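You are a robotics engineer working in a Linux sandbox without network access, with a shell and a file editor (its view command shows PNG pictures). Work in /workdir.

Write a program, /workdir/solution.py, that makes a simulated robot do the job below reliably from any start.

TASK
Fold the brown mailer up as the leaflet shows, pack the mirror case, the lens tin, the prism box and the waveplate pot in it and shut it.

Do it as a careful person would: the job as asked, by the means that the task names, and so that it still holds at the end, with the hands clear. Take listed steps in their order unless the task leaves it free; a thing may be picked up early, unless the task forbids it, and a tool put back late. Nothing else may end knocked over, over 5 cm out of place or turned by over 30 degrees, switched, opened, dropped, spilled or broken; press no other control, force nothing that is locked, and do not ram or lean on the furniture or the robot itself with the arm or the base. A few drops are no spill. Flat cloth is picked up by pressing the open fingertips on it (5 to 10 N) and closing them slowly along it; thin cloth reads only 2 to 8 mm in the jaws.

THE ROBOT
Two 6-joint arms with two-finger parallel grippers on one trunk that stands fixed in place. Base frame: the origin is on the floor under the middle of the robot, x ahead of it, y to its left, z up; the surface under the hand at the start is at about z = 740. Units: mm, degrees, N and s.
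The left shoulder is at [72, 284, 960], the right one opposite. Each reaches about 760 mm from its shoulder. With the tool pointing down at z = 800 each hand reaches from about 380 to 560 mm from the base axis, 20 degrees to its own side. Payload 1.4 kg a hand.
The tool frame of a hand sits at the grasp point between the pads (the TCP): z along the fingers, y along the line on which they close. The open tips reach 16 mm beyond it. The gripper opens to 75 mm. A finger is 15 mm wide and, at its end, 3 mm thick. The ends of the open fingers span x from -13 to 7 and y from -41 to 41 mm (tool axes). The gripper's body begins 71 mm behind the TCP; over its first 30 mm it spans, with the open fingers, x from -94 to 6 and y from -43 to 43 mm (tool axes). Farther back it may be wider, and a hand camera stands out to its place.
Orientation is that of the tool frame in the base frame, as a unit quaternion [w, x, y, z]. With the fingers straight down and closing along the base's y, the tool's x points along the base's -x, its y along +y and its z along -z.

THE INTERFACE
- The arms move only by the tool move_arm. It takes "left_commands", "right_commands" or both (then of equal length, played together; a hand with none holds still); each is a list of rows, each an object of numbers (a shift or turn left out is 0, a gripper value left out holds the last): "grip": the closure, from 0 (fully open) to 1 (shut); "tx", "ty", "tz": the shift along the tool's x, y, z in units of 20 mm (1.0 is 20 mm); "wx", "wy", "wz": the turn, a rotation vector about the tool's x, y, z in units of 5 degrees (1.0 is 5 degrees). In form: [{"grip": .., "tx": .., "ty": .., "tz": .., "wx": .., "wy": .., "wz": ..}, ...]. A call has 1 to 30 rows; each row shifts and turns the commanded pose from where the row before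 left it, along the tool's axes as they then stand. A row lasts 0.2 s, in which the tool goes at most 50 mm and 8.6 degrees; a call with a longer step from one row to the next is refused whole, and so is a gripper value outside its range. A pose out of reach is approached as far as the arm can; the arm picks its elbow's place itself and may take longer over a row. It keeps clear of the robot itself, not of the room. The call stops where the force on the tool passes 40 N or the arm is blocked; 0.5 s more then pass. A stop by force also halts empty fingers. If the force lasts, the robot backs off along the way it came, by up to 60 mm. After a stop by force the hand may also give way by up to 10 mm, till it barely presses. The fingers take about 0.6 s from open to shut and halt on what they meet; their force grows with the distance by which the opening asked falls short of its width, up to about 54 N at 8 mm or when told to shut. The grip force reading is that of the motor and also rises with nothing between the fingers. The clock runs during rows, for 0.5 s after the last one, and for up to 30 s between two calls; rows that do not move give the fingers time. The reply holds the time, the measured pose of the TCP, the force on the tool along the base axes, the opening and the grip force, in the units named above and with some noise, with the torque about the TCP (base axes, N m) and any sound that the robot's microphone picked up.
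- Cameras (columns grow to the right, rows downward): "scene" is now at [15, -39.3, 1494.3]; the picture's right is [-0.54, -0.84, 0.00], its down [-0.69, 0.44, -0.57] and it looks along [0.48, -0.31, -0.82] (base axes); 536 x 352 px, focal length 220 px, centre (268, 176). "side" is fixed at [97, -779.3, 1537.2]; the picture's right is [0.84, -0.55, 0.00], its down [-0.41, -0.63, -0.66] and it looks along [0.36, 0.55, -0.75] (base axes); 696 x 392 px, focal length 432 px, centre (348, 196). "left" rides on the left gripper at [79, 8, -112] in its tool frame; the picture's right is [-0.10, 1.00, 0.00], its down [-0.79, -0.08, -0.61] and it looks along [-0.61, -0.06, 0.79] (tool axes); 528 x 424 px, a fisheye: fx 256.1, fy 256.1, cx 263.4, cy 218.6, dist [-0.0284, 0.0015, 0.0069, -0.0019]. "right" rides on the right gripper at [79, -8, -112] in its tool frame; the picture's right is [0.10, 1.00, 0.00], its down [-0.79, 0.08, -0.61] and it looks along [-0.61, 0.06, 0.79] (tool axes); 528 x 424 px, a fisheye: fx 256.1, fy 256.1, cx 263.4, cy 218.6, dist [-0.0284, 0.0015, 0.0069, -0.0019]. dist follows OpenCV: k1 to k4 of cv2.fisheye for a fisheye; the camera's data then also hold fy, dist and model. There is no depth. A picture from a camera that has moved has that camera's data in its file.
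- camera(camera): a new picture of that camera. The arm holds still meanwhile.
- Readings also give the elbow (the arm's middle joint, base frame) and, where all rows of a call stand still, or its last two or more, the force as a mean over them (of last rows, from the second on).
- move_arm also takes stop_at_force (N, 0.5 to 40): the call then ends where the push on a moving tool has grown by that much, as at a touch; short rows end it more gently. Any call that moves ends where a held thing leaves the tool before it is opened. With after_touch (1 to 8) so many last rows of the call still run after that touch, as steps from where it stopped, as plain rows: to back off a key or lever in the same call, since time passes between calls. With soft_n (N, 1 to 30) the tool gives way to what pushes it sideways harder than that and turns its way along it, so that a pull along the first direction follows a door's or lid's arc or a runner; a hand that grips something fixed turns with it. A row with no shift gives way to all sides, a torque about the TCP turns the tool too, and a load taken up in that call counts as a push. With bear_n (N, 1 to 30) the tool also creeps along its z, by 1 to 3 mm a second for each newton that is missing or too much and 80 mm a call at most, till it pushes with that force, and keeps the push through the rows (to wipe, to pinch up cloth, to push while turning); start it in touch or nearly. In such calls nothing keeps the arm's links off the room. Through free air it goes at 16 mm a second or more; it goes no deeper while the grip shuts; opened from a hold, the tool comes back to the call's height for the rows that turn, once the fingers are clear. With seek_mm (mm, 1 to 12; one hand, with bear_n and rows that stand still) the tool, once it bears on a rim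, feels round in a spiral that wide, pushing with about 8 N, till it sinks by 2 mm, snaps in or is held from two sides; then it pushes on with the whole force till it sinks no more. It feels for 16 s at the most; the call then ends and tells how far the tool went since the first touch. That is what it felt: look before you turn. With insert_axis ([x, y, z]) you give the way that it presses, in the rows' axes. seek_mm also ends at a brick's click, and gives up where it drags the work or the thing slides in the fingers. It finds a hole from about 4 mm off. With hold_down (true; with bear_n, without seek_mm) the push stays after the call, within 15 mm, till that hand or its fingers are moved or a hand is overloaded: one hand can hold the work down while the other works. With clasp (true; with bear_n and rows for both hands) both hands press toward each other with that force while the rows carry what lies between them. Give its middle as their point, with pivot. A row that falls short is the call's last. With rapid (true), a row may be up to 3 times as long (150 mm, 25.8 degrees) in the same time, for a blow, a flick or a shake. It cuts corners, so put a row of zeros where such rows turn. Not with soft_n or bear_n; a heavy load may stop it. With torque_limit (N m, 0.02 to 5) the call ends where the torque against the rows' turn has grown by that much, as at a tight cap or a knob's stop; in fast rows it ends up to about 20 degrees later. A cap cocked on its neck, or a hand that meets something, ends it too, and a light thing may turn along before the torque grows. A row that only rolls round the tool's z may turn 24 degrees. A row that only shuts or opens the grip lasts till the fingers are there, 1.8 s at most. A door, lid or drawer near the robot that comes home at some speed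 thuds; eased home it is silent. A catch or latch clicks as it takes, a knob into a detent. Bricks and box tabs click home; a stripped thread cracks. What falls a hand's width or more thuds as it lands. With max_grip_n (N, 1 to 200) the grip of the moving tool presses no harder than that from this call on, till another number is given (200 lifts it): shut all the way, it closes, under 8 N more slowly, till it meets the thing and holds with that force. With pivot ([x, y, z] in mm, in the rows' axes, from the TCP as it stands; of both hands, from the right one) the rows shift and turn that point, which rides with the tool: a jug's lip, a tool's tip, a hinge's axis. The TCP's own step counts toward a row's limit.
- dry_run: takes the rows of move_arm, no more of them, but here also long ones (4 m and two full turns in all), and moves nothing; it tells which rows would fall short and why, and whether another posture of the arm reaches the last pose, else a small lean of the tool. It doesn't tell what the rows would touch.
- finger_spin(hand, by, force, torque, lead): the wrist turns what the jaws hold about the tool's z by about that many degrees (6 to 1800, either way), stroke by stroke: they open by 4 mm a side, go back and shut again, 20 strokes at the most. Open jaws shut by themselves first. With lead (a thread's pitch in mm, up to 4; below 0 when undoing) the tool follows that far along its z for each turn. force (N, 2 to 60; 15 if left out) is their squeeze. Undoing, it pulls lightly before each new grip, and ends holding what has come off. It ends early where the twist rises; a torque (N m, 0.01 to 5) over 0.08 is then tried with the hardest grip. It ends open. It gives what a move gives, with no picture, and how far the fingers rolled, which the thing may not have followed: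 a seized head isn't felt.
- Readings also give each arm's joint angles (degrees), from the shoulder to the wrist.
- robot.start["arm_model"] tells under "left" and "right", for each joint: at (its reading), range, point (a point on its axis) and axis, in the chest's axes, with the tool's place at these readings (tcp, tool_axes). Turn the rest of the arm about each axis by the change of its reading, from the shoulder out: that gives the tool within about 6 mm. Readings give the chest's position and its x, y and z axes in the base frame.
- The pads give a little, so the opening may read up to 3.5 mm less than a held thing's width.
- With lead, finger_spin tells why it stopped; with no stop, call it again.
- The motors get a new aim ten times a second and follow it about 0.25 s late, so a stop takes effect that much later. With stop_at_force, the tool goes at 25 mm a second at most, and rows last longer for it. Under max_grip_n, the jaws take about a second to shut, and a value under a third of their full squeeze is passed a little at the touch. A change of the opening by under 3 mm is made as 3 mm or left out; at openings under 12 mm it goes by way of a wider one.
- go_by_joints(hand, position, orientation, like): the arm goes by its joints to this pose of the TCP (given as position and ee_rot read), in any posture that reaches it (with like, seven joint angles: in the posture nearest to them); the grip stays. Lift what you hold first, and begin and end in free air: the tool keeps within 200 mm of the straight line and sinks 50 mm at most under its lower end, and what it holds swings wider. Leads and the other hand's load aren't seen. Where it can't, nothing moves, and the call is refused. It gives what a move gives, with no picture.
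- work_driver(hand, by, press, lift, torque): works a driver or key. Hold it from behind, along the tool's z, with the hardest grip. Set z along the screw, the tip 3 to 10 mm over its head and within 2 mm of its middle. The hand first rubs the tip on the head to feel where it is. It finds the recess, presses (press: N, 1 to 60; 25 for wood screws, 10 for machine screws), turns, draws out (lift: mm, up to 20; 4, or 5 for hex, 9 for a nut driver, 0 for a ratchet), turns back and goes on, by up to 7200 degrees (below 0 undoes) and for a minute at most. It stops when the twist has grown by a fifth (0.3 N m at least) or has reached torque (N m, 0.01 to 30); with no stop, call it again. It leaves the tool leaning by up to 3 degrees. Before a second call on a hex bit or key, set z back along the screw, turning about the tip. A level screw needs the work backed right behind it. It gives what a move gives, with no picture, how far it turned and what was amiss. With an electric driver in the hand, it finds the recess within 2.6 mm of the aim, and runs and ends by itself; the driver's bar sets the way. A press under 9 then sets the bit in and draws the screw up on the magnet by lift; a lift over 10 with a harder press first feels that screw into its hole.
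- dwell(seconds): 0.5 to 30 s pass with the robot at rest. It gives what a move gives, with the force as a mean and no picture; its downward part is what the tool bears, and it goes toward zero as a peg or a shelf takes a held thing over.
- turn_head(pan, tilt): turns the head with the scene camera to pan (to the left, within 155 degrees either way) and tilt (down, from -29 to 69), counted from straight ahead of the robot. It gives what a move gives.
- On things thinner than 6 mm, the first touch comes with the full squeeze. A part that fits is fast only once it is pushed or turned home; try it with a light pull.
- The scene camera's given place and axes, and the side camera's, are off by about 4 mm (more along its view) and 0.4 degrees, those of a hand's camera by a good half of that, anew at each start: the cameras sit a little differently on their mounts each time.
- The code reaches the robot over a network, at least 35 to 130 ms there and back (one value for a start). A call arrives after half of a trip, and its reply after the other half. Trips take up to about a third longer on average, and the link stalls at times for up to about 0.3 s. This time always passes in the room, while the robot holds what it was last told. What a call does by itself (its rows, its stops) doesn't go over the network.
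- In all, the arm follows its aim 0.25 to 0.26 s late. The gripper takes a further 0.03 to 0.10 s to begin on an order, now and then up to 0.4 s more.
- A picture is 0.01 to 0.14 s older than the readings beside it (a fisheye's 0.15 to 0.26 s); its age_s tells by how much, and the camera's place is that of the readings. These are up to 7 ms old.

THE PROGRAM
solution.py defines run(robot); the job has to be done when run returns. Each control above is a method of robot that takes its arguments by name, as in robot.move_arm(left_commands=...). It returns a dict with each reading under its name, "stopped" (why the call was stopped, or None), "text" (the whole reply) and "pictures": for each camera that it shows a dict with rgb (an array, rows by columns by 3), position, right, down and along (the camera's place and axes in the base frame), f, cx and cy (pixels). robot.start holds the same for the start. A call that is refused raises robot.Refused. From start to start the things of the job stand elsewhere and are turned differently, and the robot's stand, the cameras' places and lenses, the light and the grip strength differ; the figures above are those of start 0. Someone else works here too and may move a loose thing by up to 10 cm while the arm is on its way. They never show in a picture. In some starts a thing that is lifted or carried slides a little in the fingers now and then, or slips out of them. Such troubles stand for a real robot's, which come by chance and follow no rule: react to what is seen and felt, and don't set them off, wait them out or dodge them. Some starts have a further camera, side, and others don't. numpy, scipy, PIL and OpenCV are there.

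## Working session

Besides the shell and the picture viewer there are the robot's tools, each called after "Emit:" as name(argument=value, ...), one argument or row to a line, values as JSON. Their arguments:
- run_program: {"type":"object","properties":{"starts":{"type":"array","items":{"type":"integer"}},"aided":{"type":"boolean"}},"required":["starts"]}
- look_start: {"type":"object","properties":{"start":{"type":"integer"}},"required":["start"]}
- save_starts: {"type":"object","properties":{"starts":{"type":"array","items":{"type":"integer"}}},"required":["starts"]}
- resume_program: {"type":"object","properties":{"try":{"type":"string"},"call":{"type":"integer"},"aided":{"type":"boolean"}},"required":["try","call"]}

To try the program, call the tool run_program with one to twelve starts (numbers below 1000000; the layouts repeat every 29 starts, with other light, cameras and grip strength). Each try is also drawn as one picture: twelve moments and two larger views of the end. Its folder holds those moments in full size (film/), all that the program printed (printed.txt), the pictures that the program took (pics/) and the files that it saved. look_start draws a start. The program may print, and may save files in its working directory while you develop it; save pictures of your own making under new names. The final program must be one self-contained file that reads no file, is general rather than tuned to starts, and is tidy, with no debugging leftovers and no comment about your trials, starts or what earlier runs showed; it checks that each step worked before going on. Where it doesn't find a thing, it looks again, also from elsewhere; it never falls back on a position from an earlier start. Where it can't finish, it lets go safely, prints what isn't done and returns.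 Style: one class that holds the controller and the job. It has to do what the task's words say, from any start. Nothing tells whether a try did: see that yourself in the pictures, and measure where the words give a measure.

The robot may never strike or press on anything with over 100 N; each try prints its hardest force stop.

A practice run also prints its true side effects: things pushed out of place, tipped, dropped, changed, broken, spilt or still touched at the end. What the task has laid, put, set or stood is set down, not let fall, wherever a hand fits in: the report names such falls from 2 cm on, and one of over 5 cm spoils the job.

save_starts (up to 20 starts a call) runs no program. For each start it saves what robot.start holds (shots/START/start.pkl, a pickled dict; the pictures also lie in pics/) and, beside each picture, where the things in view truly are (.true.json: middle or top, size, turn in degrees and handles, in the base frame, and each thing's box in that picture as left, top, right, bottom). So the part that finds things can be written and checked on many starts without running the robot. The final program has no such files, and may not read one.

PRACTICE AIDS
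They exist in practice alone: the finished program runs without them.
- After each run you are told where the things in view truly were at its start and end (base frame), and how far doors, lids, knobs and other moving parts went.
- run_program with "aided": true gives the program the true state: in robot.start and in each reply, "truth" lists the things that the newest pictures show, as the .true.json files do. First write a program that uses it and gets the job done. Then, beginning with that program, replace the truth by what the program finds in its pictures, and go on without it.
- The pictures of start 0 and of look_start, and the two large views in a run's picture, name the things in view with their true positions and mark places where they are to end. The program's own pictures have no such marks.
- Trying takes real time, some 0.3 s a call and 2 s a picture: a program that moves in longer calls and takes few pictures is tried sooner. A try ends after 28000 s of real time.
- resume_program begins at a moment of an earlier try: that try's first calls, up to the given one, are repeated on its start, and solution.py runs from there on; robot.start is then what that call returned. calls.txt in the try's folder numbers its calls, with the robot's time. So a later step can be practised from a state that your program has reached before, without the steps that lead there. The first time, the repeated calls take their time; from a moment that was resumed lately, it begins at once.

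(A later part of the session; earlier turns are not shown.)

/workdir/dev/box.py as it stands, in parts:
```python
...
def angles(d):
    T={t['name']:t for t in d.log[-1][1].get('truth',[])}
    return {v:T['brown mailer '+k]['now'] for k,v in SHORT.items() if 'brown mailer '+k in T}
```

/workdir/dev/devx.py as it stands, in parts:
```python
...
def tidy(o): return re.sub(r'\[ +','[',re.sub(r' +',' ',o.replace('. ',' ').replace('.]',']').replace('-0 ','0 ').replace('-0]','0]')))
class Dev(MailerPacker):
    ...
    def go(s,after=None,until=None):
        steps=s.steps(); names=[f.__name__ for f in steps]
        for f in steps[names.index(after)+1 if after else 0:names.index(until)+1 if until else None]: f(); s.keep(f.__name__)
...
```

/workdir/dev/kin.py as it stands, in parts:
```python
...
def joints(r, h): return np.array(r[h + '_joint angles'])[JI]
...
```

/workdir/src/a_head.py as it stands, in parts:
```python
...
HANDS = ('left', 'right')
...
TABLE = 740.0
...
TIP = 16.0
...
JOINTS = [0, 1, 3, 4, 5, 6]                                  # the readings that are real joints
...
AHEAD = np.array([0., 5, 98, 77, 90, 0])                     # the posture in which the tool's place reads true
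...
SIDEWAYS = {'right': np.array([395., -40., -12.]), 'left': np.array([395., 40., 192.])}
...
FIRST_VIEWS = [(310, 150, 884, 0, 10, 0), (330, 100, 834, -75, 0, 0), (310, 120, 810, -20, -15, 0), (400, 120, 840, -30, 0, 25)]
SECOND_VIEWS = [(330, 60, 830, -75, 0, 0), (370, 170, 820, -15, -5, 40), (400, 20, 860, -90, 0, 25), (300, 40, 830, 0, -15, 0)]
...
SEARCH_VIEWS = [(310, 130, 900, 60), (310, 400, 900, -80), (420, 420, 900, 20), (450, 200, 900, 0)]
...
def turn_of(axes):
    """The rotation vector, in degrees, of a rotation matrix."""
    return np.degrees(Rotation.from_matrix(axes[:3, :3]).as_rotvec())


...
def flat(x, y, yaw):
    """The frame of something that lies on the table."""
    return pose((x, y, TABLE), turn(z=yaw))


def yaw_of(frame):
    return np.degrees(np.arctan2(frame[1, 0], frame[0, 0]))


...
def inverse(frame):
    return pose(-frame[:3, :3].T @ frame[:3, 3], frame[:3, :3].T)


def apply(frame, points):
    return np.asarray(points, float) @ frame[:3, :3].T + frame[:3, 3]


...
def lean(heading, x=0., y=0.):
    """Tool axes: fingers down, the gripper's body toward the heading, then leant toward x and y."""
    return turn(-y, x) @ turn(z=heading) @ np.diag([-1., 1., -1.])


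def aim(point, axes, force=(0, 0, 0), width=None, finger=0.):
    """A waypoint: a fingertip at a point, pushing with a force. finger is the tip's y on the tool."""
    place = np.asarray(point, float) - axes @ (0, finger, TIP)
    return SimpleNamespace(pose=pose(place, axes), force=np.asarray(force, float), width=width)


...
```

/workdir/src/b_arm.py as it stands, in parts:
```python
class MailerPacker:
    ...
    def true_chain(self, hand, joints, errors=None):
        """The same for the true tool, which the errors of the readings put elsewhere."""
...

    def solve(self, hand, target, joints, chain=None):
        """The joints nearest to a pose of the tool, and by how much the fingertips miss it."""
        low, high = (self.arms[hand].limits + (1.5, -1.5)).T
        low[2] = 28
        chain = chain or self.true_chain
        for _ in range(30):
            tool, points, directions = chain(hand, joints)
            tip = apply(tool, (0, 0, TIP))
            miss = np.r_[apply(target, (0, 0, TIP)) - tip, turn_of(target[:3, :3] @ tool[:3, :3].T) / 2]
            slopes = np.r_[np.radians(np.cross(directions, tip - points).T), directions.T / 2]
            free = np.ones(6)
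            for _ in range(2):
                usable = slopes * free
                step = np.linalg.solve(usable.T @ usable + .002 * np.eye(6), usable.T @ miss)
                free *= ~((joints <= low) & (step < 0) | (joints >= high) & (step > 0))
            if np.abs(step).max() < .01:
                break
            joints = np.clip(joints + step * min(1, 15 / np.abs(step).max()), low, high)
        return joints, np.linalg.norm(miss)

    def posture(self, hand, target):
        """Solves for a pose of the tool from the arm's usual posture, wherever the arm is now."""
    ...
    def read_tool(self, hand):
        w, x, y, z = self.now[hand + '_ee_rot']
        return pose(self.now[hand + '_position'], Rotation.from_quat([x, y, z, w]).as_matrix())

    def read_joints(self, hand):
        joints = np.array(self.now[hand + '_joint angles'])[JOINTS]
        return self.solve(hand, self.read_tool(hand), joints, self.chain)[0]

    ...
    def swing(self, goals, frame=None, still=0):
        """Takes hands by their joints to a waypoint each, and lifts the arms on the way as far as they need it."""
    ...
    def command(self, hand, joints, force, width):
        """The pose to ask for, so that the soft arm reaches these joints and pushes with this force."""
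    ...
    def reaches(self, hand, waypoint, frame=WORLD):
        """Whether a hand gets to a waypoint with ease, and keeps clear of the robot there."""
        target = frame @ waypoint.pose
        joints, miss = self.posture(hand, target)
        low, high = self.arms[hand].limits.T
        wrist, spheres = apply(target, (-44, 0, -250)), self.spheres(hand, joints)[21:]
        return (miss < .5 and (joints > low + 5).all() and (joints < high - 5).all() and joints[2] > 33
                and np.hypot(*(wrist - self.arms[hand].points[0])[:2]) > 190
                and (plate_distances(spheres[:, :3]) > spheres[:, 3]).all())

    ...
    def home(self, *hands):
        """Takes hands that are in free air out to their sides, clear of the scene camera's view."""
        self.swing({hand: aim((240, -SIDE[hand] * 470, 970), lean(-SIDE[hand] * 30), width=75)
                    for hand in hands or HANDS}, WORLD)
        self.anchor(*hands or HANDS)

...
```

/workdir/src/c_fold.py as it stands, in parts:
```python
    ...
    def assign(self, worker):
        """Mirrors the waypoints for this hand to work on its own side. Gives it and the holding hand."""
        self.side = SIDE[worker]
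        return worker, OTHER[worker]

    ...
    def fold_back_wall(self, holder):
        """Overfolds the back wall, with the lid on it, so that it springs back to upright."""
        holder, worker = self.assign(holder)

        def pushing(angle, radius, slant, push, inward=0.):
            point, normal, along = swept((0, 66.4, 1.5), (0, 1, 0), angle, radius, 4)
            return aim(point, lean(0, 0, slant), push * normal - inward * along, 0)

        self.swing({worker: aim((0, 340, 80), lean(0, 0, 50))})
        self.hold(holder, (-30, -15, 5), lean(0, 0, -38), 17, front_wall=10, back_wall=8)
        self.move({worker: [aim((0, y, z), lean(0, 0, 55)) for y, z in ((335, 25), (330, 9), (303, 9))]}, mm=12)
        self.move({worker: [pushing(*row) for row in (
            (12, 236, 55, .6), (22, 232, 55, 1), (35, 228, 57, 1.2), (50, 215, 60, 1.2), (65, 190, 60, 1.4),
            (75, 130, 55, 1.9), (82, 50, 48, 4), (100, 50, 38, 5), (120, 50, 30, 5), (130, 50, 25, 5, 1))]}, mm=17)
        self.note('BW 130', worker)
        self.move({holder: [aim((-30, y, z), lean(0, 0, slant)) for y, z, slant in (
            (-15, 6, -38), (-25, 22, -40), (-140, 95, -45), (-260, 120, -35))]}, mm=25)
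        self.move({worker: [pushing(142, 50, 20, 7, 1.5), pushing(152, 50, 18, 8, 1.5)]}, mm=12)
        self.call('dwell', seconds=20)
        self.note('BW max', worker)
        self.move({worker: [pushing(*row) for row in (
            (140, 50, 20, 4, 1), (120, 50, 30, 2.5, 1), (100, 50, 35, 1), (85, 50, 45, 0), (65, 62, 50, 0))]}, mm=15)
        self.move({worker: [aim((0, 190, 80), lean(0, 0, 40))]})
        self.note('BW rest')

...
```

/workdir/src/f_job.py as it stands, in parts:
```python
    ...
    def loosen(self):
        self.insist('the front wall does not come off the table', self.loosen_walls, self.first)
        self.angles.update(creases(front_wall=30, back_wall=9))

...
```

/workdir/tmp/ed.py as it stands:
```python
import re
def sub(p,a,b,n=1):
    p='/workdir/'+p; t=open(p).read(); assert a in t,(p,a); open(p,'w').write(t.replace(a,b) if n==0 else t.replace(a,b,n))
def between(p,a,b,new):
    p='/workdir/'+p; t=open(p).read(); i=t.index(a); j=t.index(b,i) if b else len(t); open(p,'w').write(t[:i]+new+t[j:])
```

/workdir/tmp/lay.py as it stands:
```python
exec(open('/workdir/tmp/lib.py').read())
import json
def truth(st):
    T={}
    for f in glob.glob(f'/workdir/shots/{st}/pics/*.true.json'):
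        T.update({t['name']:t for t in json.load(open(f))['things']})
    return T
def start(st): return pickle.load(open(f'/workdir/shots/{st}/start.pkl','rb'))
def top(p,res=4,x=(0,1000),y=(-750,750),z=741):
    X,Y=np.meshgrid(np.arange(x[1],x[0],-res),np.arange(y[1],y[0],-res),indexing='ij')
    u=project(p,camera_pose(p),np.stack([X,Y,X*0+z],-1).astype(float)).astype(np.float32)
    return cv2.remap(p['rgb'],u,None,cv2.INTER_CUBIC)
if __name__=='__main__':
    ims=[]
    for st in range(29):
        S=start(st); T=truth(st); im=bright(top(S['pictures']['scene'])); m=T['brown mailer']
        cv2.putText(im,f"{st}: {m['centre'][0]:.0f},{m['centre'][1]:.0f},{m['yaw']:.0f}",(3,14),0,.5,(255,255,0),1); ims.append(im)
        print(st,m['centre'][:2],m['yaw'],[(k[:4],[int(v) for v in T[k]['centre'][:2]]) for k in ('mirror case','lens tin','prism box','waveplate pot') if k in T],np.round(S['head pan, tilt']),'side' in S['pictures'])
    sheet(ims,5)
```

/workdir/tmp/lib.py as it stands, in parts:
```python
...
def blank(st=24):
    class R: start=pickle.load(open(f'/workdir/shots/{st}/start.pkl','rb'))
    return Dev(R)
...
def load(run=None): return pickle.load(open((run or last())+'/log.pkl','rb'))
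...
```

```bash
cd /workdir && cat > tmp/t2.py <<'EOF'
exec(open('/workdir/tmp/lib.py').read())
for run,hand,a,b in (('061_start3','left',152,158),('061_start1','right',168,174),('061_start12','left',167,173)):
    L=load('/workdir/runs/'+run); s=blank(); print(run)
    for e in L:
        if a<=e['call']<=b and e['name']!='camera':
            n=e['now']; s.now=n; s.arms[hand].errors=np.r_[e['errors'][hand],0,0,0]; T=inverse(e['mailer'])@s.true_chain(hand,s.read_joints(hand))[0]
            print(tidy(f"{e['call']} {n['clock']:.1f} q{np.array(n[hand+'_joint angles'])[JOINTS].round()} tip{apply(T,(0,0,TIP)).round()} z{(T[:3,2]*100).round()} F{n[hand+'_contact_force']} M{n[hand+'_torque']} w{n[hand+'_width']} {e['reply']['stopped']}"))
    print({k[:4]:apply(inverse(e['mailer']),(*v[:2],TABLE))[:2].round().tolist() for k,v in L[b]['things'].items()},L[b]['mailer'][:2,3],yaw_of(L[b]['mailer']))
print(s.arms['left'].limits)
EOF
python3 tmp/t2.py; sed -n 157p runs/061_start3/calls.txt | cut -c1-300; cat tmp/col.py | head -50
```

```text
061_start3
152 288.4 q[-13 70 43 75 45 -36] tip[35 360 58] z[14 -69 -71] F[-3.3, -2.8, -0.9] M[0.13, -0.52, 0.01] w0.0 None
153 290.7 q[-13 70 43 75 45 -36] tip[35 360 58] z[14 -69 -71] F[-3.7, -2.6, -1.9] M[0.15, -0.57, -0.01] w0.0 None
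154 292.1 q[-13 70 43 75 45 -36] tip[35 360 58] z[14 -69 -71] F[-3.9, -2.3, -0.1] M[0.1, -0.53, 0.0] w0.0 None
155 294.5 q[-13 70 43 75 45 -36] tip[35 360 58] z[14 -69 -71] F[-3.0, -1.8, -1.7] M[0.16, -0.53, 0.01] w0.0 None
157 297.7 q[-21 96 22 76 16 -29] tip[66 374 2] z[46 -84 -29] F[-29.5, -10.6, 20.7] M[1.35, -0.26, -0.54] w0.0 stopped in row 8 (left hand): the force on the tool passed its limit at 45 N (the readings are from after the stop); the commanded pose is now the measured one
158 298.4 q[-22 101 18 80 12 -30] tip[58 372 -7] z[49 -84 -22] F[-12.4, -2.1, 10.6] M[0.6, -0.16, -0.28] w0.0 stopped in row 1 (left hand): the arm was blocked (hand on something outside); the commanded pose is now the measured one
{'mirr': [-55.0, 548.0], 'wave': [359.0, -137.0], 'pris': [94.0, -359.0], 'lens': [46.0, 553.0]} [391.1 -33.4] -11.544148469408936
061_start1
168 310.3 q[-14 68 47 82 46 -33] tip[-10 352 73] z[-11 -71 -69] F[-3.7, 1.8, -1.0] M[-0.11, -0.19, 0.01] w0.0 None
169 312.7 q[-14 68 47 82 46 -33] tip[-10 353 73] z[-11 -71 -69] F[-3.8, 2.7, -1.0] M[-0.1, -0.21, 0.0] w0.0 None
170 314.1 q[-14 68 47 82 46 -33] tip[-10 353 73] z[-11 -71 -69] F[-3.8, 1.4, -0.5] M[-0.11, -0.18, 0.01] w0.0 None
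171 316.6 q[-14 68 47 82 46 -33] tip[-10 353 73] z[-11 -71 -69] F[-4.1, 1.7, 0.0] M[-0.05, -0.25, -0.01] w0.0 None
173 319.7 q[-14 81 39 80 41 -34] tip[-24 335 6] z[-11 -77 -62] F[-2.6, 0.2, 1.5] M[0.02, -0.04, 0.04] w0.0 stopped in row 10 (right hand): the force on the tool passed its limit at 40 N (the readings are from after the stop); the commanded pose is now the measured one
174 326.3 q[24 46 89 33 48 16] tip[4 56 62] z[0 -65 -76] F[0.7, -4.5, 3.2] M[-0.01, 0.02, 0.05] w0.0 None
{'wave': [268.0, 723.0], 'mirr': [-138.0, -4.0], 'pris': [351.0, 751.0], 'lens': [-225.0, 55.0]} [383.1  30.8] -166.83320940838163
061_start12
167 306.6 q[-14 68 45 87 47 -30] tip[-1 342 80] z[14 -70 -70] F[-2.6, -1.2, 0.6] M[0.03, 0.0, -0.02] w0.0 None
168 308.8 q[-14 68 45 87 47 -30] tip[-1 342 80] z[14 -70 -70] F[-2.2, -1.4, -0.5] M[0.02, -0.02, 0.02] w0.0 None
169 310.2 q[-14 68 45 87 47 -30] tip[-1 342 80] z[14 -70 -70] F[-2.5, -1.1, 0.4] M[0.03, 0.01, 0.03] w0.0 None
170 312.6 q[-14 68 45 87 47 -30] tip[-1 342 80] z[14 -70 -70] F[-1.6, -0.7, 0.7] M[0.01, 0.03, 0.0] w0.0 None
172 315.6 q[-11 81 40 88 42 -34] tip[0 303 12] z[4 -80 -60] F[2.1, 0.8, -0.1] M[0.01, 0.0, -0.05] w0.0 None
173 322.2 q[26 50 80 41 54 17] tip[1 39 57] z[1 -61 -80] F[-0.5, 2.6, 0.4] M[-0.07, -0.04, -0.07] w0.0 None
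{'wave': [383.0, 76.0], 'pris': [324.0, 160.0], 'mirr': [-514.0, 38.0], 'lens': [-427.0, 62.0]} [395.7 -33.8] -13.607581015397416
[[-148.  173.]
 [ -88.  118.]
 [   2.  175.]
 [ -88.   88.]
 [   2.  178.]
 [-118.  118.]]
157 297.7 s move_arm
exec(open('/workdir/tmp/lib.py').read())
from scipy.spatial import cKDTree
def _mirror(poly): return [(-x,y) for x,y in poly][::-1]
PAN={'B':(None,None,None,[(-108.2,-66.4),(108.2,-66.4),(108.2,66.4),(-108.2,66.4)]),
 'FW':('B',(0,-66.4),(-1,0),[(-104.8,-129),(104.8,-129),(104.8,-66.4),(-104.8,-66.4)]),
 'BW':('B',(0,66.4),(1,0),[(-104.8,66.4),(104.8,66.4),(104.8,129),(-104.8,129)]),
 'LID':('BW',(0,129),(1,0),[(-96.6,129),(96.6,129),(96.6,258.6),(-96.6,258.6)]),
 'TK':('LID',(0,258.6),(1,0),[(-92.3,258.6),(92.3,258.6),(91.8,302),(87,311),(77,315.6),(-77,315.6),(-87,311),(-91.8,302)])}
for n,par,x,poly in (('FE','FW',104.8,[(104.8,-127.2),(142,-124.8),(167,-111.3),(167,-73),(163,-69.5),(104.8,-69.5)]),
   ('BE','BW',104.8,[(104.8,69.5),(163,69.5),(167,73),(167,111.3),(142,124.8),(104.8,127.2)]),
   ('O','B',108.2,[(108.2,-68),(171.2,-68),(171.2,68),(108.2,68)]),('T','O',171.2,[(171.2,-63.6),(178,-63.6),(178,63.6),(171.2,63.6)]),
   ('I','T',178,[(178,-63.4),(238.8,-60.7),(238.8,60.7),(178,63.4)]),
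   ('W','LID',96.6,[(96.6,131),(117,139.3),(134.8,158.5),(150.7,186.7),(150.7,233.5),(96.6,252.5)])):
    for sd,sg in (('R',1),('L',-1)):
        PAN[sd+n]=(par if par in ('B','FW','BW','LID') else sd+par,(sg*x,0),(0,-sg),poly if sg>0 else _mirror(poly))
def pposes(ang):
    T={'B':np.eye(4)}
    if 'tilt' in ang: R=turn(-ang['tilt']); p=np.array([0,66.4,1.5]); T['B']=pose(p-R@p,R)
    for n,(par,p,a,poly) in PAN.items():
        if par:
            g=ang.get(n,0); R=turn(a[0]*g,a[1]*g); p=np.array([p[0],p[1],1.5]); T[n]=T[par]@pose(p-R@p,R)
    return T
def on(ang,n,x,y,z=1.5): return apply(pposes(ang)[n],(x,y,z))
def boxpts(x,y,z,st=5):
    g=np.stack(np.meshgrid(*[np.linspace(a,b,max(2,int((b-a)/st)+1)) for a,b in (x,y,z)],indexing='ij'),-1)
    m=np.ones(g.shape[:3],bool); m[1:-1,1:-1,1:-1]=False; return g[m]
def cyl(a,b,r,st=7):
    a,b=np.array(a,float),np.array(b,float); u=unit(b-a); v=unit(np.cross(u,(.3,.5,.8))); w=np.cross(u,v)
    t=np.linspace(0,1,int(np.linalg.norm(b-a)/st)+2); f=np.linspace(0,6.28,int(6.28*r/st)+3)
    return (a+t[:,None,None]*(b-a)+r*(np.cos(f)[:,None]*v+np.sin(f)[:,None]*w)).reshape(-1,3)
FS=np.array([(16,-5,7,2.5),(0,-18,7,6),(-20,-36,7,13),(-40,-55,7,22),(-58,-70,7,30),(-75,-70,7,30)])[::-1]
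def parts(h,w):
    F=[]
    for z in np.arange(16,-76,-2.):
        x0,x1,t=[np.interp(z,FS[:,0],FS[:,k]) for k in (1,2,3)]
        F.append(boxpts((x0,x1),(w/2,w/2+t),(z,z),4))
    F=np.vstack(F); F=np.r_[F,F*(1,-1,1)]; cy=-8*SIDE[h]
    return dict(tip=F[F[:,2]>6],fing=F[F[:,2]<=6],body=boxpts((-94,6),(-45,45),(-101,-71)),cyl=np.r_[cyl((-44,0,-101),(-44,0,-200),30),cyl((-44,0,-200),(-44,0,-255),38)],
                cam=np.r_[boxpts((70,100),(cy-14,cy+14),(-132,-103)),cyl((-14,cy,-120),(70,cy,-120),7)])
def pdist(P,poly):
    poly=np.array(poly,float); a=poly; b=np.roll(poly,-1,0); d=b-a; Q=P[:,None,:2]-a
    t=np.clip((Q*d).sum(-1)/(d*d).sum(-1),0,1); e=np.linalg.norm(Q-t[...,None]*d,axis=-1).min(1)
    cr=d[:,0]*Q[...,1]-d[:,1]*Q[...,0]; ins=(cr>=0).all(1)|(cr<=0).all(1)
    return np.hypot(np.where(ins,0,e),P[:,2]-1.5)-1.5
def housing(J,A,st=9):
    g=np.sign(A[4]@(J[4]-J[5])); return np.r_[cyl(J[4]-5*g*A[4],J[4]+64*g*A[4],33,st),cyl(J[4]+63*g*A[4],J[4]+64*g*A[4],15,st),cyl(J[3]-36*A[3],J[3]+36*A[3],36,st)]
class Chk:
    def __init__(c,x=350,y=0,yaw=-90):
        c.s=blank(24); c.M=flat(x,y,yaw); c.q={h:c.s.solve(h,aim((330,-SIDE[h]*200,850),lean(0)).pose,c.s.read_joints(h))[0] for h in HANDS}; c.P={}
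    def put(c,h,wp):
```

```bash
cd /workdir && cat > tmp/t3.py <<'EOF'
exec(open('/workdir/tmp/lib.py').read())
for run in ('061_start3','061_start1','061_start12','061_start2','061_start5'):
    for f in sorted(glob.glob(f'/workdir/runs/{run}/*.pkl'),key=os.path.getmtime):
        if 'log.pkl' in f: continue
        S=pickle.load(open(f,'rb')); s=blank(); s.__dict__.update(S); o=f'{run[4:]} {os.path.basename(f)[:-4]:17s}{s.calls}'
        for h in HANDS:
            R=s.read_tool(h); C=s.arms[h].command; o+=f' | {h[0]} {(R[:3,3]-C[:3,3]).round()} {turn_of(R[:3,:3]@C[:3,:3].T)}'
        print(tidy(o))
EOF
python3 tmp/t3.py; sed -n '/state lay_out/,/>> 158/p' runs/061_start3/notes.txt | cut -c1-200
```

```text
start3 clear_table 77 | l [1 0 -2] [0 0.4 -0.1] | r [1 0 -1] [0.1 -0.2 0.2]
start3 lay_out 124 | l [0 0 -3] [0.1 0.6 -0.1] | r [-1 0 -3] [-0.1 0.6 -0.1]
start3 loosen 151 | l [-3 2 -8] [0.7 0.6 0.1] | r [-3 1 -6] [-0.3 1.1 0.1]
start1 clear_table 93 | l [1 0 -1] [-0.3 0.3 0 ] | r [1 0 0] [0.1 0.2 0.2]
start1 lay_out 140 | l [0 0 -2] [0.1 0.5 0 ] | r [-2 0 -4] [0.2 0.8 0.1]
start1 loosen 167 | l [-2 0 -7] [0.5 1.1 0 ] | r [-2 -2 -7] [-0.6 0.8 -0.3]
start12 clear_table 93 | l [0 0 -3] [-0.4 0.2 0.1] | r [2 -1 -2] [0.1 0 -0.2]
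start12 lay_out 139 | l [0 0 -2] [0.2 0.5 -0.1] | r [0 0 -4] [0.2 0.6 -0.1]
start12 loosen 166 | l [-3 0 -5] [0.1 0.4 -0.1] | r [-2 0 -8] [-0.5 1.1 0.1]
start12 stand_back_wall 180 | l [-3 -1 -9] [-0.2 1.7 0.2] | r [-1 3 0] [0.4 0.5 0.2]
start12 stand_front_wall 194 | l [2 0 -1] [0.1 -0.2 0 ] | r [1 1 -1] [0.4 0.3 -0.1]
start12 turn_mailer 203 | l [25 -19 24] [-3.7 -5.4 0.5] | r [1 1 -1] [0.4 0.2 -0.2]
start12 tuck_ears 231 | l [-3 -2 -4] [-0.1 0.8 0.1] | r [23 17 30] [2.9 -5.2 0 ]
start12 raise_sides 260 | l [25 -14 35] [-2.2 -5.7 0.4] | r [4 1 -4] [-0.5 0.5 -0.2]
start2 clear_table 77 | l [3 1 -1] [0.1 0.1 0.1] | r [1 1 0] [0.1 -0.1 0.1]
start2 lay_out 148 | l [0 1 -2] [0.2 0.4 0.1] | r [-1 1 -4] [0.3 0.6 0.1]
start2 loosen 190 | l [-6 -1 -6] [0.6 1 -0.3] | r [-4 -2 -7] [-0.4 0.6 0.1]
start2 stand_back_wall 204 | l [0 -2 1] [-0.2 0.2 0.3] | r [-6 0 -3] [0.4 1.1 -0.4]
start2 stand_front_wall 218 | l [1 -1 -4] [-0.6 0.2 0 ] | r [1 1 -2] [0.5 0.1 0.1]
start5 clear_table 77 | l [2 0 -1] [0.1 0.1 -0.2] | r [2 -1 -1] [0.1 0 0.2]
start5 lay_out 148 | l [0 0 -2] [0.1 0.2 0.3] | r [1 1 -3] [-0.1 0.7 0 ]
start5 loosen 175 | l [-2 -1 -6] [0.3 1.1 -0.1] | r [-2 0 -7] [-0.4 0.6 0.1]
== state lay_out call 124
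 fit 0.95 #128 d=-0,0,0
edge #131 d=-0,0,0 | r [-38 -116 5] e[-3 -1 -1] F[-2 -7 5] w30.2
lift #134 d=-2,2,0 tilt 7 FW=2 BW=7 | r [-40 -113 30] e[-5 -1 -2] F[-1 -7 -1] w30.5
edge #136 d=-2,1,0 FW=1 BW=0 | r [-36 -115 5] e[-1 0 -1] F[-2 -7 4] w30.2
lift #142 d=-2,11,-1 tilt 31 FW=6 BW=31 | r [-38 -82 108] e[-3 0 0] F[-2 -9 3] w30.5
floor held #147 d=-2,3,0 FW=13 BW=8 | l [-45 6 4] e[0 -4 -1] F[3 -1 21] w0.0 | r [25 -117 3] e[0 -3 -4] F[1 -2 -1] w0.0
hook #148 d=-2,3,0 FW=60 | r [24 -90 42] e[-1 -3 -7] F[0 -3 -5] w0.0
== state loosen call 151
 fit 0.94 FW~34(27) BW~7(8) #156 d=-1,0,0 FW=27
 >> 157 stopped in row 8 (left hand): the force on the tool passed its limit at 45 N (the readings are from after the stop); the commanded pose is now the measured one
 >> 158 left hand out of reach, approached as far as the arm can: row 1 (row 1: joint 3, 4 at its end (1 is at the shoulder); short by 8.0 mm and 2.0 degrees)
```

```bash
cd /workdir && cat > tmp/t4.py <<'EOF'
exec(open('/workdir/tmp/lib.py').read())
for run,hand in (('061_start3','left'),('061_start1','right'),('061_start12','left')):
    S=pickle.load(open(f'/workdir/runs/{run}/loosen.pkl','rb')); s=blank(); s.__dict__.update(S); L=load('/workdir/runs/'+run)
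    for a in s.arms.values(): a.errors=np.r_[a.errors,0,0,0]
    got=[]; s.send=lambda c:got.append(c); s.assign(s.first); s.swing({hand:aim((0,340,80),lean(0,0,50))})
    e=[e for e in L if e['call']==S['calls']+1][0]; s.now=e['now']; a=s.arms[hand]
    print(run,len(got[0][hand]),tidy(f"wanted q {a.joints} read {s.read_joints(hand)} cmd {a.command[:3,3]} read {s.read_tool(hand)[:3,3]} {turn_of(s.read_tool(hand)[:3,:3]@a.command[:3,:3].T)}"),e['reply']['text'][:0])
    q=np.array(S['now'][hand+'_joint angles'])[JOINTS]
    for c in got[0][hand][::2]: q=s.solve(hand,c[1],q,s.chain)[0]; print('   ',q,c[1][:3,3])
    print(e['reply']['text'][:600] if run=='061_start3' else '')
EOF
python3 tmp/t4.py
```

```text
061_start3 15 wanted q [-12.7 70 43.5 86.5 44.3 -36.1] read [-12.8 70.3 42.7 75.3 44.8 -36 ] cmd [482.9 292.5 821.1] read [522.7 303 806.3] [3.4 -11.6 0.1] 
    [39.1 47.1 76.5 46.7 76.2 25.7] [372.7 -29.2 819.8]
    [31.1 50.7 71.4 52.9 71.3 16.1] [404.3  16.2 817.4]
    [23.1 54.3 66.3 59.  66.3  6.6] [430.6  64.1 816.4]
    [15.1 57.9 61.1 65.2 61.4 -3. ] [451.4 113.7 816.3]
    [  7.1  61.6  56.   71.4  56.4 -12.5] [466.8 164.4 817. ]
    [ -0.9  65.2  50.8  77.6  51.5 -22.1] [477.  215.6 818.3]
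    [ -8.9  68.8  45.7  83.8  46.5 -31.6] [482.2 266.9 820.1]
    [-12.9  70.4  43.6  86.5  44.  -36.3] [482.9 292.5 821.1]
clock: 288.4
left_position: [522.7, 303.0, 806.3]
left_ee_rot: [0.098, 0.158, 0.908, -0.377]
left_contact_force: [-3.3, -2.8, -0.9]
left_torque: [0.13, -0.52, 0.01]
left_width: 0.0
left_finger_force: 40.3
left_joint angles: [-12.8, 70.1, 0.0, 43.2, 75.0, 44.7, -36.1]
left_elbow: [321.1, 360.0, 1049.9]
right_position: [386.5, -224.4, 838.6]
right_ee_rot: [0.047, 0.119, 0.878, 0.461]
right_contact_force: [0.1, -0.2, 0.0]
right_torque: [-0.02, 0.01, 0.01]
right_width: 0.0
right_finger_force: 38.9
right_joint angles: [-11.5, 32.1, 0.0, 116.3, 28.6, 34.9, 5.5]
right_elbow: [216.9, -331.9, 1184.0]
l
061_start1 14 wanted q [-13.8 68.4 45.7 86.5 45.2 -32.1] read [-14.5 67.6 46.7 81.8 45.5 -33 ] cmd [476.9 -299.3 827.5] read [490.1 -308.4 823.5] [-1.9 -5.2 0 ] 
    [37.8 46.3 78.9 48.8 75.9 27.2] [364.1  11.4 817. ]
    [29.1 50.1 73.3 55.1 70.7 17.2] [397.7 -34.9 817. ]
    [20.5 53.9 67.7 61.5 65.6  7.3] [425.6 -84.3 818. ]
    [11.9 57.6 62.1 67.8 60.4 -2.6] [ 447.5 -136.2  819.7]
    [  3.3  61.4  56.6  74.2  55.2 -12.6] [ 463.3 -189.7  822. ]
    [ -5.3  65.2  51.   80.5  50.  -22.5] [ 473.1 -244.3  824.6]
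    [-14.   68.7  45.8  86.5  44.9 -32.4] [ 476.9 -299.3  827.5]

061_start12 13 wanted q [-13.3 67.6 45.5 86.5 46.7 -30.2] read [-13.6 67.6 45.6 86.5 46.8 -30.5] cmd [477.5 298.6 832.1] read [477.9 300.9 834 ] [0.5 -0.4 -0.1] 
    [36.4 48.9 74.6 55.9 77.5 23.1] [365.3   9.6 814.8]
    [27.3 52.4 69.3 61.5 71.9 13.4] [399.3  55.7 817. ]
    [18.3 55.9 63.9 67.2 66.2  3.6] [427.5 105.5 819.8]
    [ 9.2 59.5 58.5 72.8 60.5 -6.1] [449.8 158.3 823.1]
    [  0.1  63.   53.2  78.4  54.9 -15.9] [465.7 213.3 826.6]
    [ -8.9  66.5  47.8  84.1  49.2 -25.6] [475.2 269.9 830.2]
    [-13.5  68.   45.6  86.5  46.4 -30.4] [477.5 298.6 832.1]
```

```bash
cd /workdir; cat tmp/dry.py
```

```text
"""runs the folding steps offline on a perfect robot: reach and swing clearances. args: first hand"""
exec(open('/workdir/tmp/lib.py').read())
import time
class Dry(Dev):
    def call(s,name,**kw):
        s.calls+=1
        for h,a in s.arms.items():
            T=s.chain(h,a.joints)[0]; x,y,z,w=Rotation.from_matrix(T[:3,:3]).as_quat()
            s.now={**s.now,h+'_position':T[:3,3],h+'_ee_rot':[w,x,y,z],h+'_joint angles':np.insert(a.joints,2,0),h+'_width':max(a.width,2)}
        s.heard+='click'; return {'stopped':None}
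    def tool(s,h): return s.true_chain(h,s.arms[h].joints)[0]
    def locate(s,*o,**k):
        s.angles.update(o[0] if o else {}); return True
    def note(s,*a,**k): pass
    def remark(s,c,o):
        if c or '-v' in sys.argv: print('   ',s.calls,sys._getframe(2).f_code.co_name,o)
    def keep(s,n): print(n,s.calls)
    def pack(s): pass
for first in HANDS:
    class R: start=pickle.load(open('/workdir/shots/24/start.pkl','rb'))
    s=Dry(R); s.first=first; s.mailer=flat(*SIDEWAYS[first]); s.home(); t=time.time()
    try: s.go('lay_out')
    except RuntimeError as e:
        import traceback; print('ABORT',e,[f'{f.name}:{f.lineno}' for f in traceback.extract_tb(e.__traceback__)])
    print(first,'time',time.time()-t)
```

```bash
cd /workdir && python3 - <<'EOF'
exec(open('tmp/ed.py').read())
sub('src/b_arm.py','''        low, high = (self.arms[hand].limits + (1.5, -1.5)).T
        low[2] = 28
        chain = chain or self.true_chain
''','''        low, high = self.arms[hand].limits.T if chain else self.safe_range(hand)
        chain = chain or self.true_chain
''')
sub('src/b_arm.py','''    def solve(self, hand''','''    def safe_range(self, hand):
        """The lowest and highest readings of the joints that keep off their stops, which misread joints meet early."""
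        arm = self.arms[hand]
        low, high = arm.limits.T + np.maximum(7 - np.outer((1, -1), arm.errors[:6]), 1.5) * ((1,), (-1,))
        low[2] = 30
        return low, high

    def solve(self, hand''')
sub('src/b_arm.py',"        low, high = self.arms[hand].limits.T\n        wrist","        low, high = self.safe_range(hand)\n        wrist")
sub('src/b_arm.py',"(joints > low + 5).all() and (joints < high - 5).all() and joints[2] > 33","(joints > low + 3).all() and (joints < high - 3).all()")
sub('src/b_arm.py',"""(miss < .5 and (joints > low + 3).all() and (joints < high - 3).all()
""","""(miss < .5 and (joints > low + 3).all() and (joints < high - 3).all()
""")
EOF
sed -i 's/np.maximum(7 - np.outer((1, -1), arm.errors\[:6\]), 1.5)/np.maximum(7 - np.outer((1, -1), arm.errors[:6]), 1.5)/' src/b_arm.py
cat > tmp/dry.py <<'EOF'
"""runs the folding steps offline on a perfect robot: reach, joint ranges and swing clearances. args: J4 error"""
exec(open('/workdir/tmp/lib.py').read())
import time
class Dry(Dev):
    def call(s,name,**kw):
        s.calls+=1
        for h,a in s.arms.items():
            T=s.chain(h,a.joints)[0]; x,y,z,w=Rotation.from_matrix(T[:3,:3]).as_quat()
            s.now={**s.now,h+'_position':T[:3,3],h+'_ee_rot':[w,x,y,z],h+'_joint angles':np.insert(a.joints,2,0),h+'_width':max(a.width,2)}
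        s.heard+='click'; return {'stopped':None,'text':''}
    def tool(s,h): return s.true_chain(h,s.arms[h].joints)[0]
    def locate(s,*o,**k):
        s.angles.update(o[0] if o else {}); return True
    def note(s,*a,**k): pass
    def remark(s,c,o):
        if c and float(o.split()[3])<0 or '-v' in sys.argv: print('   ',s.calls,sys._getframe(2).f_code.co_name,o)
    def command(s,h,q,f,w):
        r=super().command(h,q,f,w); fr=sys._getframe(1)
        while fr.f_code.co_name in ('<dictcomp>','<listcomp>','move','swing','guide','hold','rise'): fr=fr.f_back
        lo,hi=s.safe_range(h); asked=s.solve(h,r[1],q,s.chain)[0]; l,u=s.arms[h].limits.T
        for j in range(6):
            m=min(q[j]-lo[j],hi[j]-q[j]); k=(fr.f_code.co_name,fr.f_lineno,h,j+1)
            if m<2.5 or min(asked[j]-l[j],u[j]-asked[j])<.5: s.tight[k]=min(s.tight.get(k,(99,)),(round(m,1),round(q[j]),round(asked[j])))
        return r
    def keep(s,n): pass
    def pack(s): pass
for first in HANDS:
    class R: start=pickle.load(open('/workdir/shots/24/start.pkl','rb'))
    s=Dry(R); s.tight={}; s.first=first; s.mailer=flat(*SIDEWAYS[first]); e=float(sys.argv[1]) if sys.argv[1:] else 0
    for h,a in s.arms.items(): a.errors[3]=e; a.errors[16:]=-(s.true_chain(h,AHEAD)[0]-s.chain(h,AHEAD)[0])[:3,3]
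    s.home(); t=time.time()
    try: s.go('lay_out')
    except RuntimeError as e:
        import traceback; print('ABORT',e,[f'{f.name}:{f.lineno}' for f in traceback.extract_tb(e.__traceback__)])
    print(first,'time',round(time.time()-t),s.calls)
    if first=='right':
        for k,v in s.tight.items(): print('  ',k,v)
EOF
python3 - <<'EOF'
exec(open('/workdir/tmp/lib.py').read())
s=blank(); s.arms['left'].errors[3]=7; s.arms['left'].errors[5]=-7; print(s.safe_range('left'))
EOF
python3 tmp/dry.py 0
```

```text
(array([-141. ,  -80.8,   30. ,  -86.5,    9. , -104. ]), array([166. , 111.2, 167.5,  74. , 171. , 116.5]))
left time 3 202
right time 3 202
   ('fold_back_wall', 836, 'left', 4) (np.float64(0.0), 81, 81)
   ('fold_back_wall', 838, 'left', 4) (np.float64(0.0), 81, 81)
   ('fold_back_wall', 839, 'left', 4) (np.float64(0.0), 81, 82)
   ('shut_lid', 1013, 'left', 4) (np.float64(0.0), 81, 81)
```

```bash
cd /workdir && python3 - <<'EOF'
exec(open('tmp/ed.py').read())
sub('src/c_fold.py',"return aim(point, lean(0, 0, slant), push * normal - inward * along, 0)","return aim(point, lean(0, min(0, angle / 3.5 - 20), slant), push * normal - inward * along, 0)")
sub('src/c_fold.py',"aim((0, 340, 80), lean(0, 0, 50))","aim((0, 340, 80), lean(0, -20, 45))")
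sub('src/c_fold.py',"aim((0, y, z), lean(0, 0, 55)) for y, z in ((335, 25), (330, 9), (303, 9))","aim((0, y, z), lean(0, -18, 52)) for y, z in ((335, 25), (330, 11), (303, 11))")
sub('tmp/dry.py',"print('  ',k,v)","print('  ',k,[float(x) for x in v],SRC[k[1]-1].strip()[:100])")
sub('tmp/dry.py',"import time\n","import time\nSRC=''.join(open(f).read() for f in sorted(glob.glob('/workdir/src/[a-y]_*.py'))).split('\\n')\n")
EOF
for e in 0 -8 8; do python3 tmp/dry.py $e; done; python3 - <<'EOF'
exec(open('/workdir/tmp/lib.py').read())
s=blank()
for my in (-150,0,150):
  for V in (FIRST_VIEWS,SECOND_VIEWS):
    print(my,tidy(' '.join(str(s.posture('left',aim((x,y+.5*my,z),lean(h+.5*np.degrees(np.arctan2(my,400)),a,o)).pose)[0][2:].round()) for x,y,z,h,a,o in V)))
print([s.posture('left',aim((x,y,z),lean(h)).pose)[0].round() for x,y,z,h in SEARCH_VIEWS])
print(s.posture('left',aim((240,470,970),lean(30)).pose)[0],s.posture('left',aim((250,230,1000),lean(-20,-15)).pose)[0])
for d in (245,300,350,400,450,500,535): print(d,s.posture('left',aim((60+d,300,744),lean(0,-np.clip((d-380)/5,0,30))).pose)[0].round(),s.posture('left',aim((60+d,300,834),lean(0,-np.clip((d-380)/5,0,30))).pose)[0].round())
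EOF
```

```text
left time 3 202
right time 3 202
   ('shut_lid', 1013, 'left', 4) [0.0, 81.0, 81.0] self.swing({worker: aim((200, 60, 280), lean(150, 40, 0), width=75)})
left time 3 202
right time 3 202
   ('home', 609, 'left', 4) [0.2, 86.0, 86.0] self.swing({hand: aim((240, -SIDE[hand] * 470, 970), lean(-SIDE[hand] * 30), width=75)
   ('home', 609, 'right', 4) [2.1, 84.0, 85.0] self.swing({hand: aim((240, -SIDE[hand] * 470, 970), lean(-SIDE[hand] * 30), width=75)
   ('fold_back_wall', 839, 'left', 4) [0.0, 86.0, 88.0] self.move({worker: [pushing(*row) for row in (
   ('pinch', 741, 'left', 4) [2.4, 84.0, 84.0] self.swing({hand: self.pinching(120, width=44, y=-72)})
   ('fold_ears', 876, 'right', 3) [1.3, 31.0, 31.0] self.move({worker: [aim((200, 110, 50), lean(50, 36, 5)), pushing(1, -38, 54, 36, 6, 7, 0)]})
   ('fold_ears', 876, 'right', 4) [0.5, 86.0, 86.0] self.move({worker: [aim((200, 110, 50), lean(50, 36, 5)), pushing(1, -38, 54, 36, 6, 7, 0)]})
   ('fold_ears', 876, 'left', 3) [1.2, 31.0, 31.0] self.move({worker: [aim((200, 110, 50), lean(50, 36, 5)), pushing(1, -38, 54, 36, 6, 7, 0)]})
   ('fold_ears', 876, 'left', 4) [0.5, 86.0, 86.0] self.move({worker: [aim((200, 110, 50), lean(50, 36, 5)), pushing(1, -38, 54, 36, 6, 7, 0)]})
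   ('fold_wing', 973, 'right', 4) [0.0, 86.0, 87.0] self.move({worker: [aim((180, 88, 108), lean(65, 50, 8)), pushing(-20, 65, 50, 10, 0)]})
   ('fold_wing', 974, 'right', 4) [2.4, 84.0, 85.0] self.move({worker: [pushing(*row) for row in (
   ('fold_wing', 973, 'left', 4) [0.0, 86.0, 87.0] self.move({worker: [aim((180, 88, 108), lean(65, 50, 8)), pushing(-20, 65, 50, 10, 0)]})
   ('fold_wing', 974, 'left', 4) [2.3, 84.0, 85.0] self.move({worker: [pushing(*row) for row in (
   ('fold_tuck', 990, 'left', 4) [0.0, 86.0, 87.0] self.swing({worker: aim((200, 0, 250), lean(130, 40, 0), width=60)})
   ('fold_tuck', 991, 'left', 4) [1.9, 85.0, 84.0] self.move({worker: [above, gripping(0, 0, 60)]})
   ('fold_tuck', 999, 'left', 4) [0.0, 86.0, 87.0] self.move({worker: [gripping(-22, 60, 40, 85), aim((220, 20, 230), lean(130, 40, 0))]})
   ('shut_lid', 1013, 'left', 4) [0.0, 86.0, 87.0] self.swing({worker: aim((200, 60, 280), lean(150, 40, 0), width=75)})
left time 3 202
right time 3 202
   ('home', 609, 'left', 4) [1.2, 72.0, 71.0] self.swing({hand: aim((240, -SIDE[hand] * 470, 970), lean(-SIDE[hand] * 30), width=75)
   ('home', 609, 'right', 4) [2.1, 71.0, 71.0] self.swing({hand: aim((240, -SIDE[hand] * 470, 970), lean(-SIDE[hand] * 30), width=75)
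   ('shut_lid', 1013, 'left', 4) [0.0, 73.0, 73.0] self.swing({worker: aim((200, 60, 280), lean(150, 40, 0), width=75)})
-150 [82 73 84 25] [84 58 90 -36] [107 36 101 18] [88 44 68 -9]
-150 [72 62 90 -33] [117 19 54 -2] [74 47 72 -54] [89 47 102 44]
0 [95 69 86 24] [100 52 90 -34] [123 29 99 18] [95 45 66 -10]
0 [92 54 90 -30] [117 29 50 -8] [88 45 70 -52] [110 38 101 47]
150 [103 68 88 22] [111 48 90 -35] [133 25 96 14] [98 49 65 -13]
150 [105 49 90 -29] [111 42 50 -16] [97 46 67 -52] [125 33 99 46]
[array([ 26.,   9., 109.,  61.,  90.,  86.]), array([-12.,   1., 118.,  61.,  90., -92.]), array([-19.,  36.,  72.,  72.,  90.,   1.]), array([13., 42., 63., 76., 90., 13.])]
[-41.2   4.5  98.2  77.   90.2 -11.2] [ 24.8 -17.9 110.3  73.5  96.1   4.1]
245 [ -0.  26. 129.  25.  90.  -0.] [ -0.  12. 122.  46.  90.  -0.]
300 [ -0.  34. 115.  31.  90.  -0.] [ -0.  23. 108.  49.  90.  -0.]
350 [-0. 42. 99. 38. 90. -0.] [-0. 33. 93. 55. 90. -0.]
400 [-0. 48. 88. 40. 90. -0.] [-0. 39. 81. 55. 90. -0.]
450 [-0. 49. 87. 30. 90. -0.] [-0. 40. 79. 46. 90. -0.]
500 [-0. 51. 85. 20. 90. -0.] [-0. 42. 78. 35. 90. -0.]
535 [-0. 53. 82. 14. 90. -0.] [-0. 45. 75. 29. 90. -0.]
```

```bash
cd /workdir && sed -n '1,32p' runs/061_start8/notes.txt | cut -c1-210; cat tmp/g1.py
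```

```text
anchor test 0 [447.8, 199.1, 876.4] [448.2, -198.0, 878.4]
anchor test 1 [446.6, 197.3, 877.5] [446.8, -197.9, 875.8]
anchor test 2 [444.1, 197.9, 875.9] [446.8, -200.4, 876.3]
anchor test 3 [449.7, 199.3, 876.8] [447.7, -199.9, 876.2]
 fit 0.97 #18 d=3,3,-0
 fit 0.97 #39 d=3,3,-0
cal True [array([1.2, -0.5, 0.4, 0.6, -0.1, 2.3]), array([-1.9, -0.5, 0.3, 3.9, -1.2, 0.1])] eye [4.2 5.5 -3.7 -0.2 0.5 1.3] gauge [-16 -5] res mm [1.5 0.5 1.5 0.4 1 0.7 0.7 1.1]
things {'mirr': 0.85, 'wave': 0.84, 'lens': 0.73, 'pris': 0.45} #44 d=-0,-0,-0
things {'pris': 0.37} #46 d=-0,-0,-0
things {'pris': 0.38} #51 d=-0,-0,-0
things {'pris': 0.74} #55 d=-0,-0,-0
see mirror case 0.77 [-2.7 2.1 -0.8] #60 d=-0,-0,0 true-est [2.9 -1.7] z749 yaw -118 tilt 0
guide [1 0 0] #62 d=-0,-0,0 | l [-310 142 27] e[-1 -1 -1] F[1 -1 2] w74.9
down #63 d=-0,-0,0 | l [233 228 747] e[-2 0 -1] F[0 0 1] w74.9
things {'wave': 0.84, 'mirr': 0.81, 'lens': 0.73, 'pris': 0.46} #74 d=-0,-0,-0
things {'pris': 0.47} #76 d=-0,-0,-0
things {'pris': 0.39} #81 d=-0,-0,-0
things {'pris': 0.75} #85 d=-0,-0,-0
things {'wave': 0.84, 'mirr': 0.81, 'lens': 0.73, 'pris': 0.44} #91 d=-0,-0,-0
things {'pris': 0.49} #93 d=-0,-0,-0
things {'pris': 0.38} #98 d=-0,-0,-0
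things {'pris': 0.73} #102 d=-0,-0,-0
see lens tin 0.66 [-1.2 -0.2 -1.2] #106 d=-0,-0,0 true-est [1 -0.2] z749 yaw 110 tilt 0
guide [0 0 0] #108 d=-0,-0,0 | l [-192 246 28] e[0 0 0] F[0 0 1] w71.8
down #109 d=-0,-0,0 | l [384 182 748] e[-1 0 0] F[0 0 1] w71.8
things {'wave': 0.84, 'mirr': 0.81, 'lens': 0.64, 'pris': 0.43} #120 d=-0,-0,-0
things {'pris': 0.45} #122 d=-0,-0,-0
things {'pris': 0.39} #127 d=-0,-0,-0
things {'pris': 0.74} #131 d=-0,-0,-0
things {'wave': 0.84, 'mirr': 0.81, 'lens': 0.63, 'pris': 0.44} #137 d=-0,-0,-0
things {'pris': 0.44} #139 d=-0,-0,-0
things {'pris': 0.4} #144 d=-0,-0,-0
exec(open('/workdir/tmp/lay.py').read().split("if __name__")[0])
import time
s=blank(0); t=time.time()
for st in range(29):
    T=truth(st); s.things={k:np.r_[T[k]['centre'][:2],T[k]['yaw']].astype(float) for k in THINGS}; o=[]
    for k,p in s.things.items():
        h=s.nearer_hand(k); g=s.grasp(h,k,p,PITCHES); r=s.grasp(h,k,p,[SLOTS[k][3]])
        if g is None or g[1]!=15 or r is None: o.append(f"{k[:4]} {p} "+('NONE' if g is None else f'h{wrap(g[0]):.0f} p{g[1]}')+('' if r else ' notready'))
    if o: print(st,o)
print(time.time()-t)
for (x,y,z,hd),h in product(SEARCH_VIEWS,HANDS): print(s.reaches(h,aim((x,-SIDE[h]*y,z),lean(-SIDE[h]*hd))),end=' ')
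```

```bash
cd /workdir && sed -n '/state raise_sides/,$p' runs/061_start12/notes.txt | cut -c1-210; echo; sed -n '/state raise_sides/,/state roll_second/p' runs/058_start0/notes.txt | cut -c1-210
```

```text
== state raise_sides call 260
T #264 d=0,3,-1 RBE=89 RO=83 RT=93 RI=12 | r [101 -5 54] e[0 -4 -2] F[0 -1 3] w56.2
I #265 d=0,3,-1 RO=89 RT=98 RI=48 | r [89 -1 18] e[-4 2 5] F[0 -2 2] w41.9
 >> 266 stopped in row 3 (right hand): the held thing left the tool; the commanded pose is now the measured one
pinch #269 d=0,3,-1 RT=71 RI=109 | r [105 -1 17] e[1 2 0] F[-1 1 -1] w8.5
drag #270 d=0,3,-1 | r [105 2 22] e[0 5 14] F[1 -2 26] w8.5
ABORT #273 RuntimeError('a side wall does not click home') go:1685 roll_first:1574 insist:1496
end #275 d=0,3,-1 RT=75 RI=104

== state raise_sides call 218
T #222 d=-2,-0,0 BW=86 RBE=89 RO=87 RT=94 RI=14 | r [102 -5 52] e[1 -4 -4] F[0 0 4] w56.0
I #223 d=-2,-0,0 RO=89 RT=98 RI=52 | r [90 -2 15] e[-3 1 2] F[1 -1 2] w39.6
pinch #225 d=-2,-0,0 RT=74 RI=106 | r [105 -1 16] e[1 2 -1] F[0 1 0] w9.2
 >> 226 heard: click, click
drag #226 d=-2,-0,0 RT=83 RI=97 | r [103 1 8] e[-2 4 0] F[0 0 17] w9.2
== state roll_first call 229
 fit 0.92 FW~90(88) BW~89(88) LID~1(1) #234 d=-1,-2,-0
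pinch #237 d=-1,-1,0 | r [-69 -67 34] e[-1 0 -1] F[0 0 1] w2.2
 fit 0.90 FW~90(89) BW~89(88) #239 d=-2,-0,0
T #243 d=-2,-0,0 LO=83 LT=93 LI=12 | l [103 -6 53] e[2 -4 -3] F[1 1 4] w56.0
I #244 d=-2,-0,0 LFE=90 LBE=90 LO=89 LT=98 LI=49 | l [92 -3 18] e[-1 0 5] F[1 -1 3] w41.2
 >> 245 stopped in row 3 (left hand): the held thing left the tool; the commanded pose is now the measured one
pinch #248 d=-1,1,0 LT=70 LI=110 | l [107 -2 18] e[2 1 1] F[1 1 0] w9.2
 >> 249 heard: click, click
drag #249 d=-1,1,0 LT=84 LI=97 | l [104 -2 6] e[-1 1 -2] F[-1 1 17] w9.2
 fit 0.90 LID~3(1) #253 d=-1,-2,1 BW=89
 fit 0.92 LID~3(1) LW~0(0) RW~3(1) #260 d=-1,-3,-1
== state roll_second call 260
```

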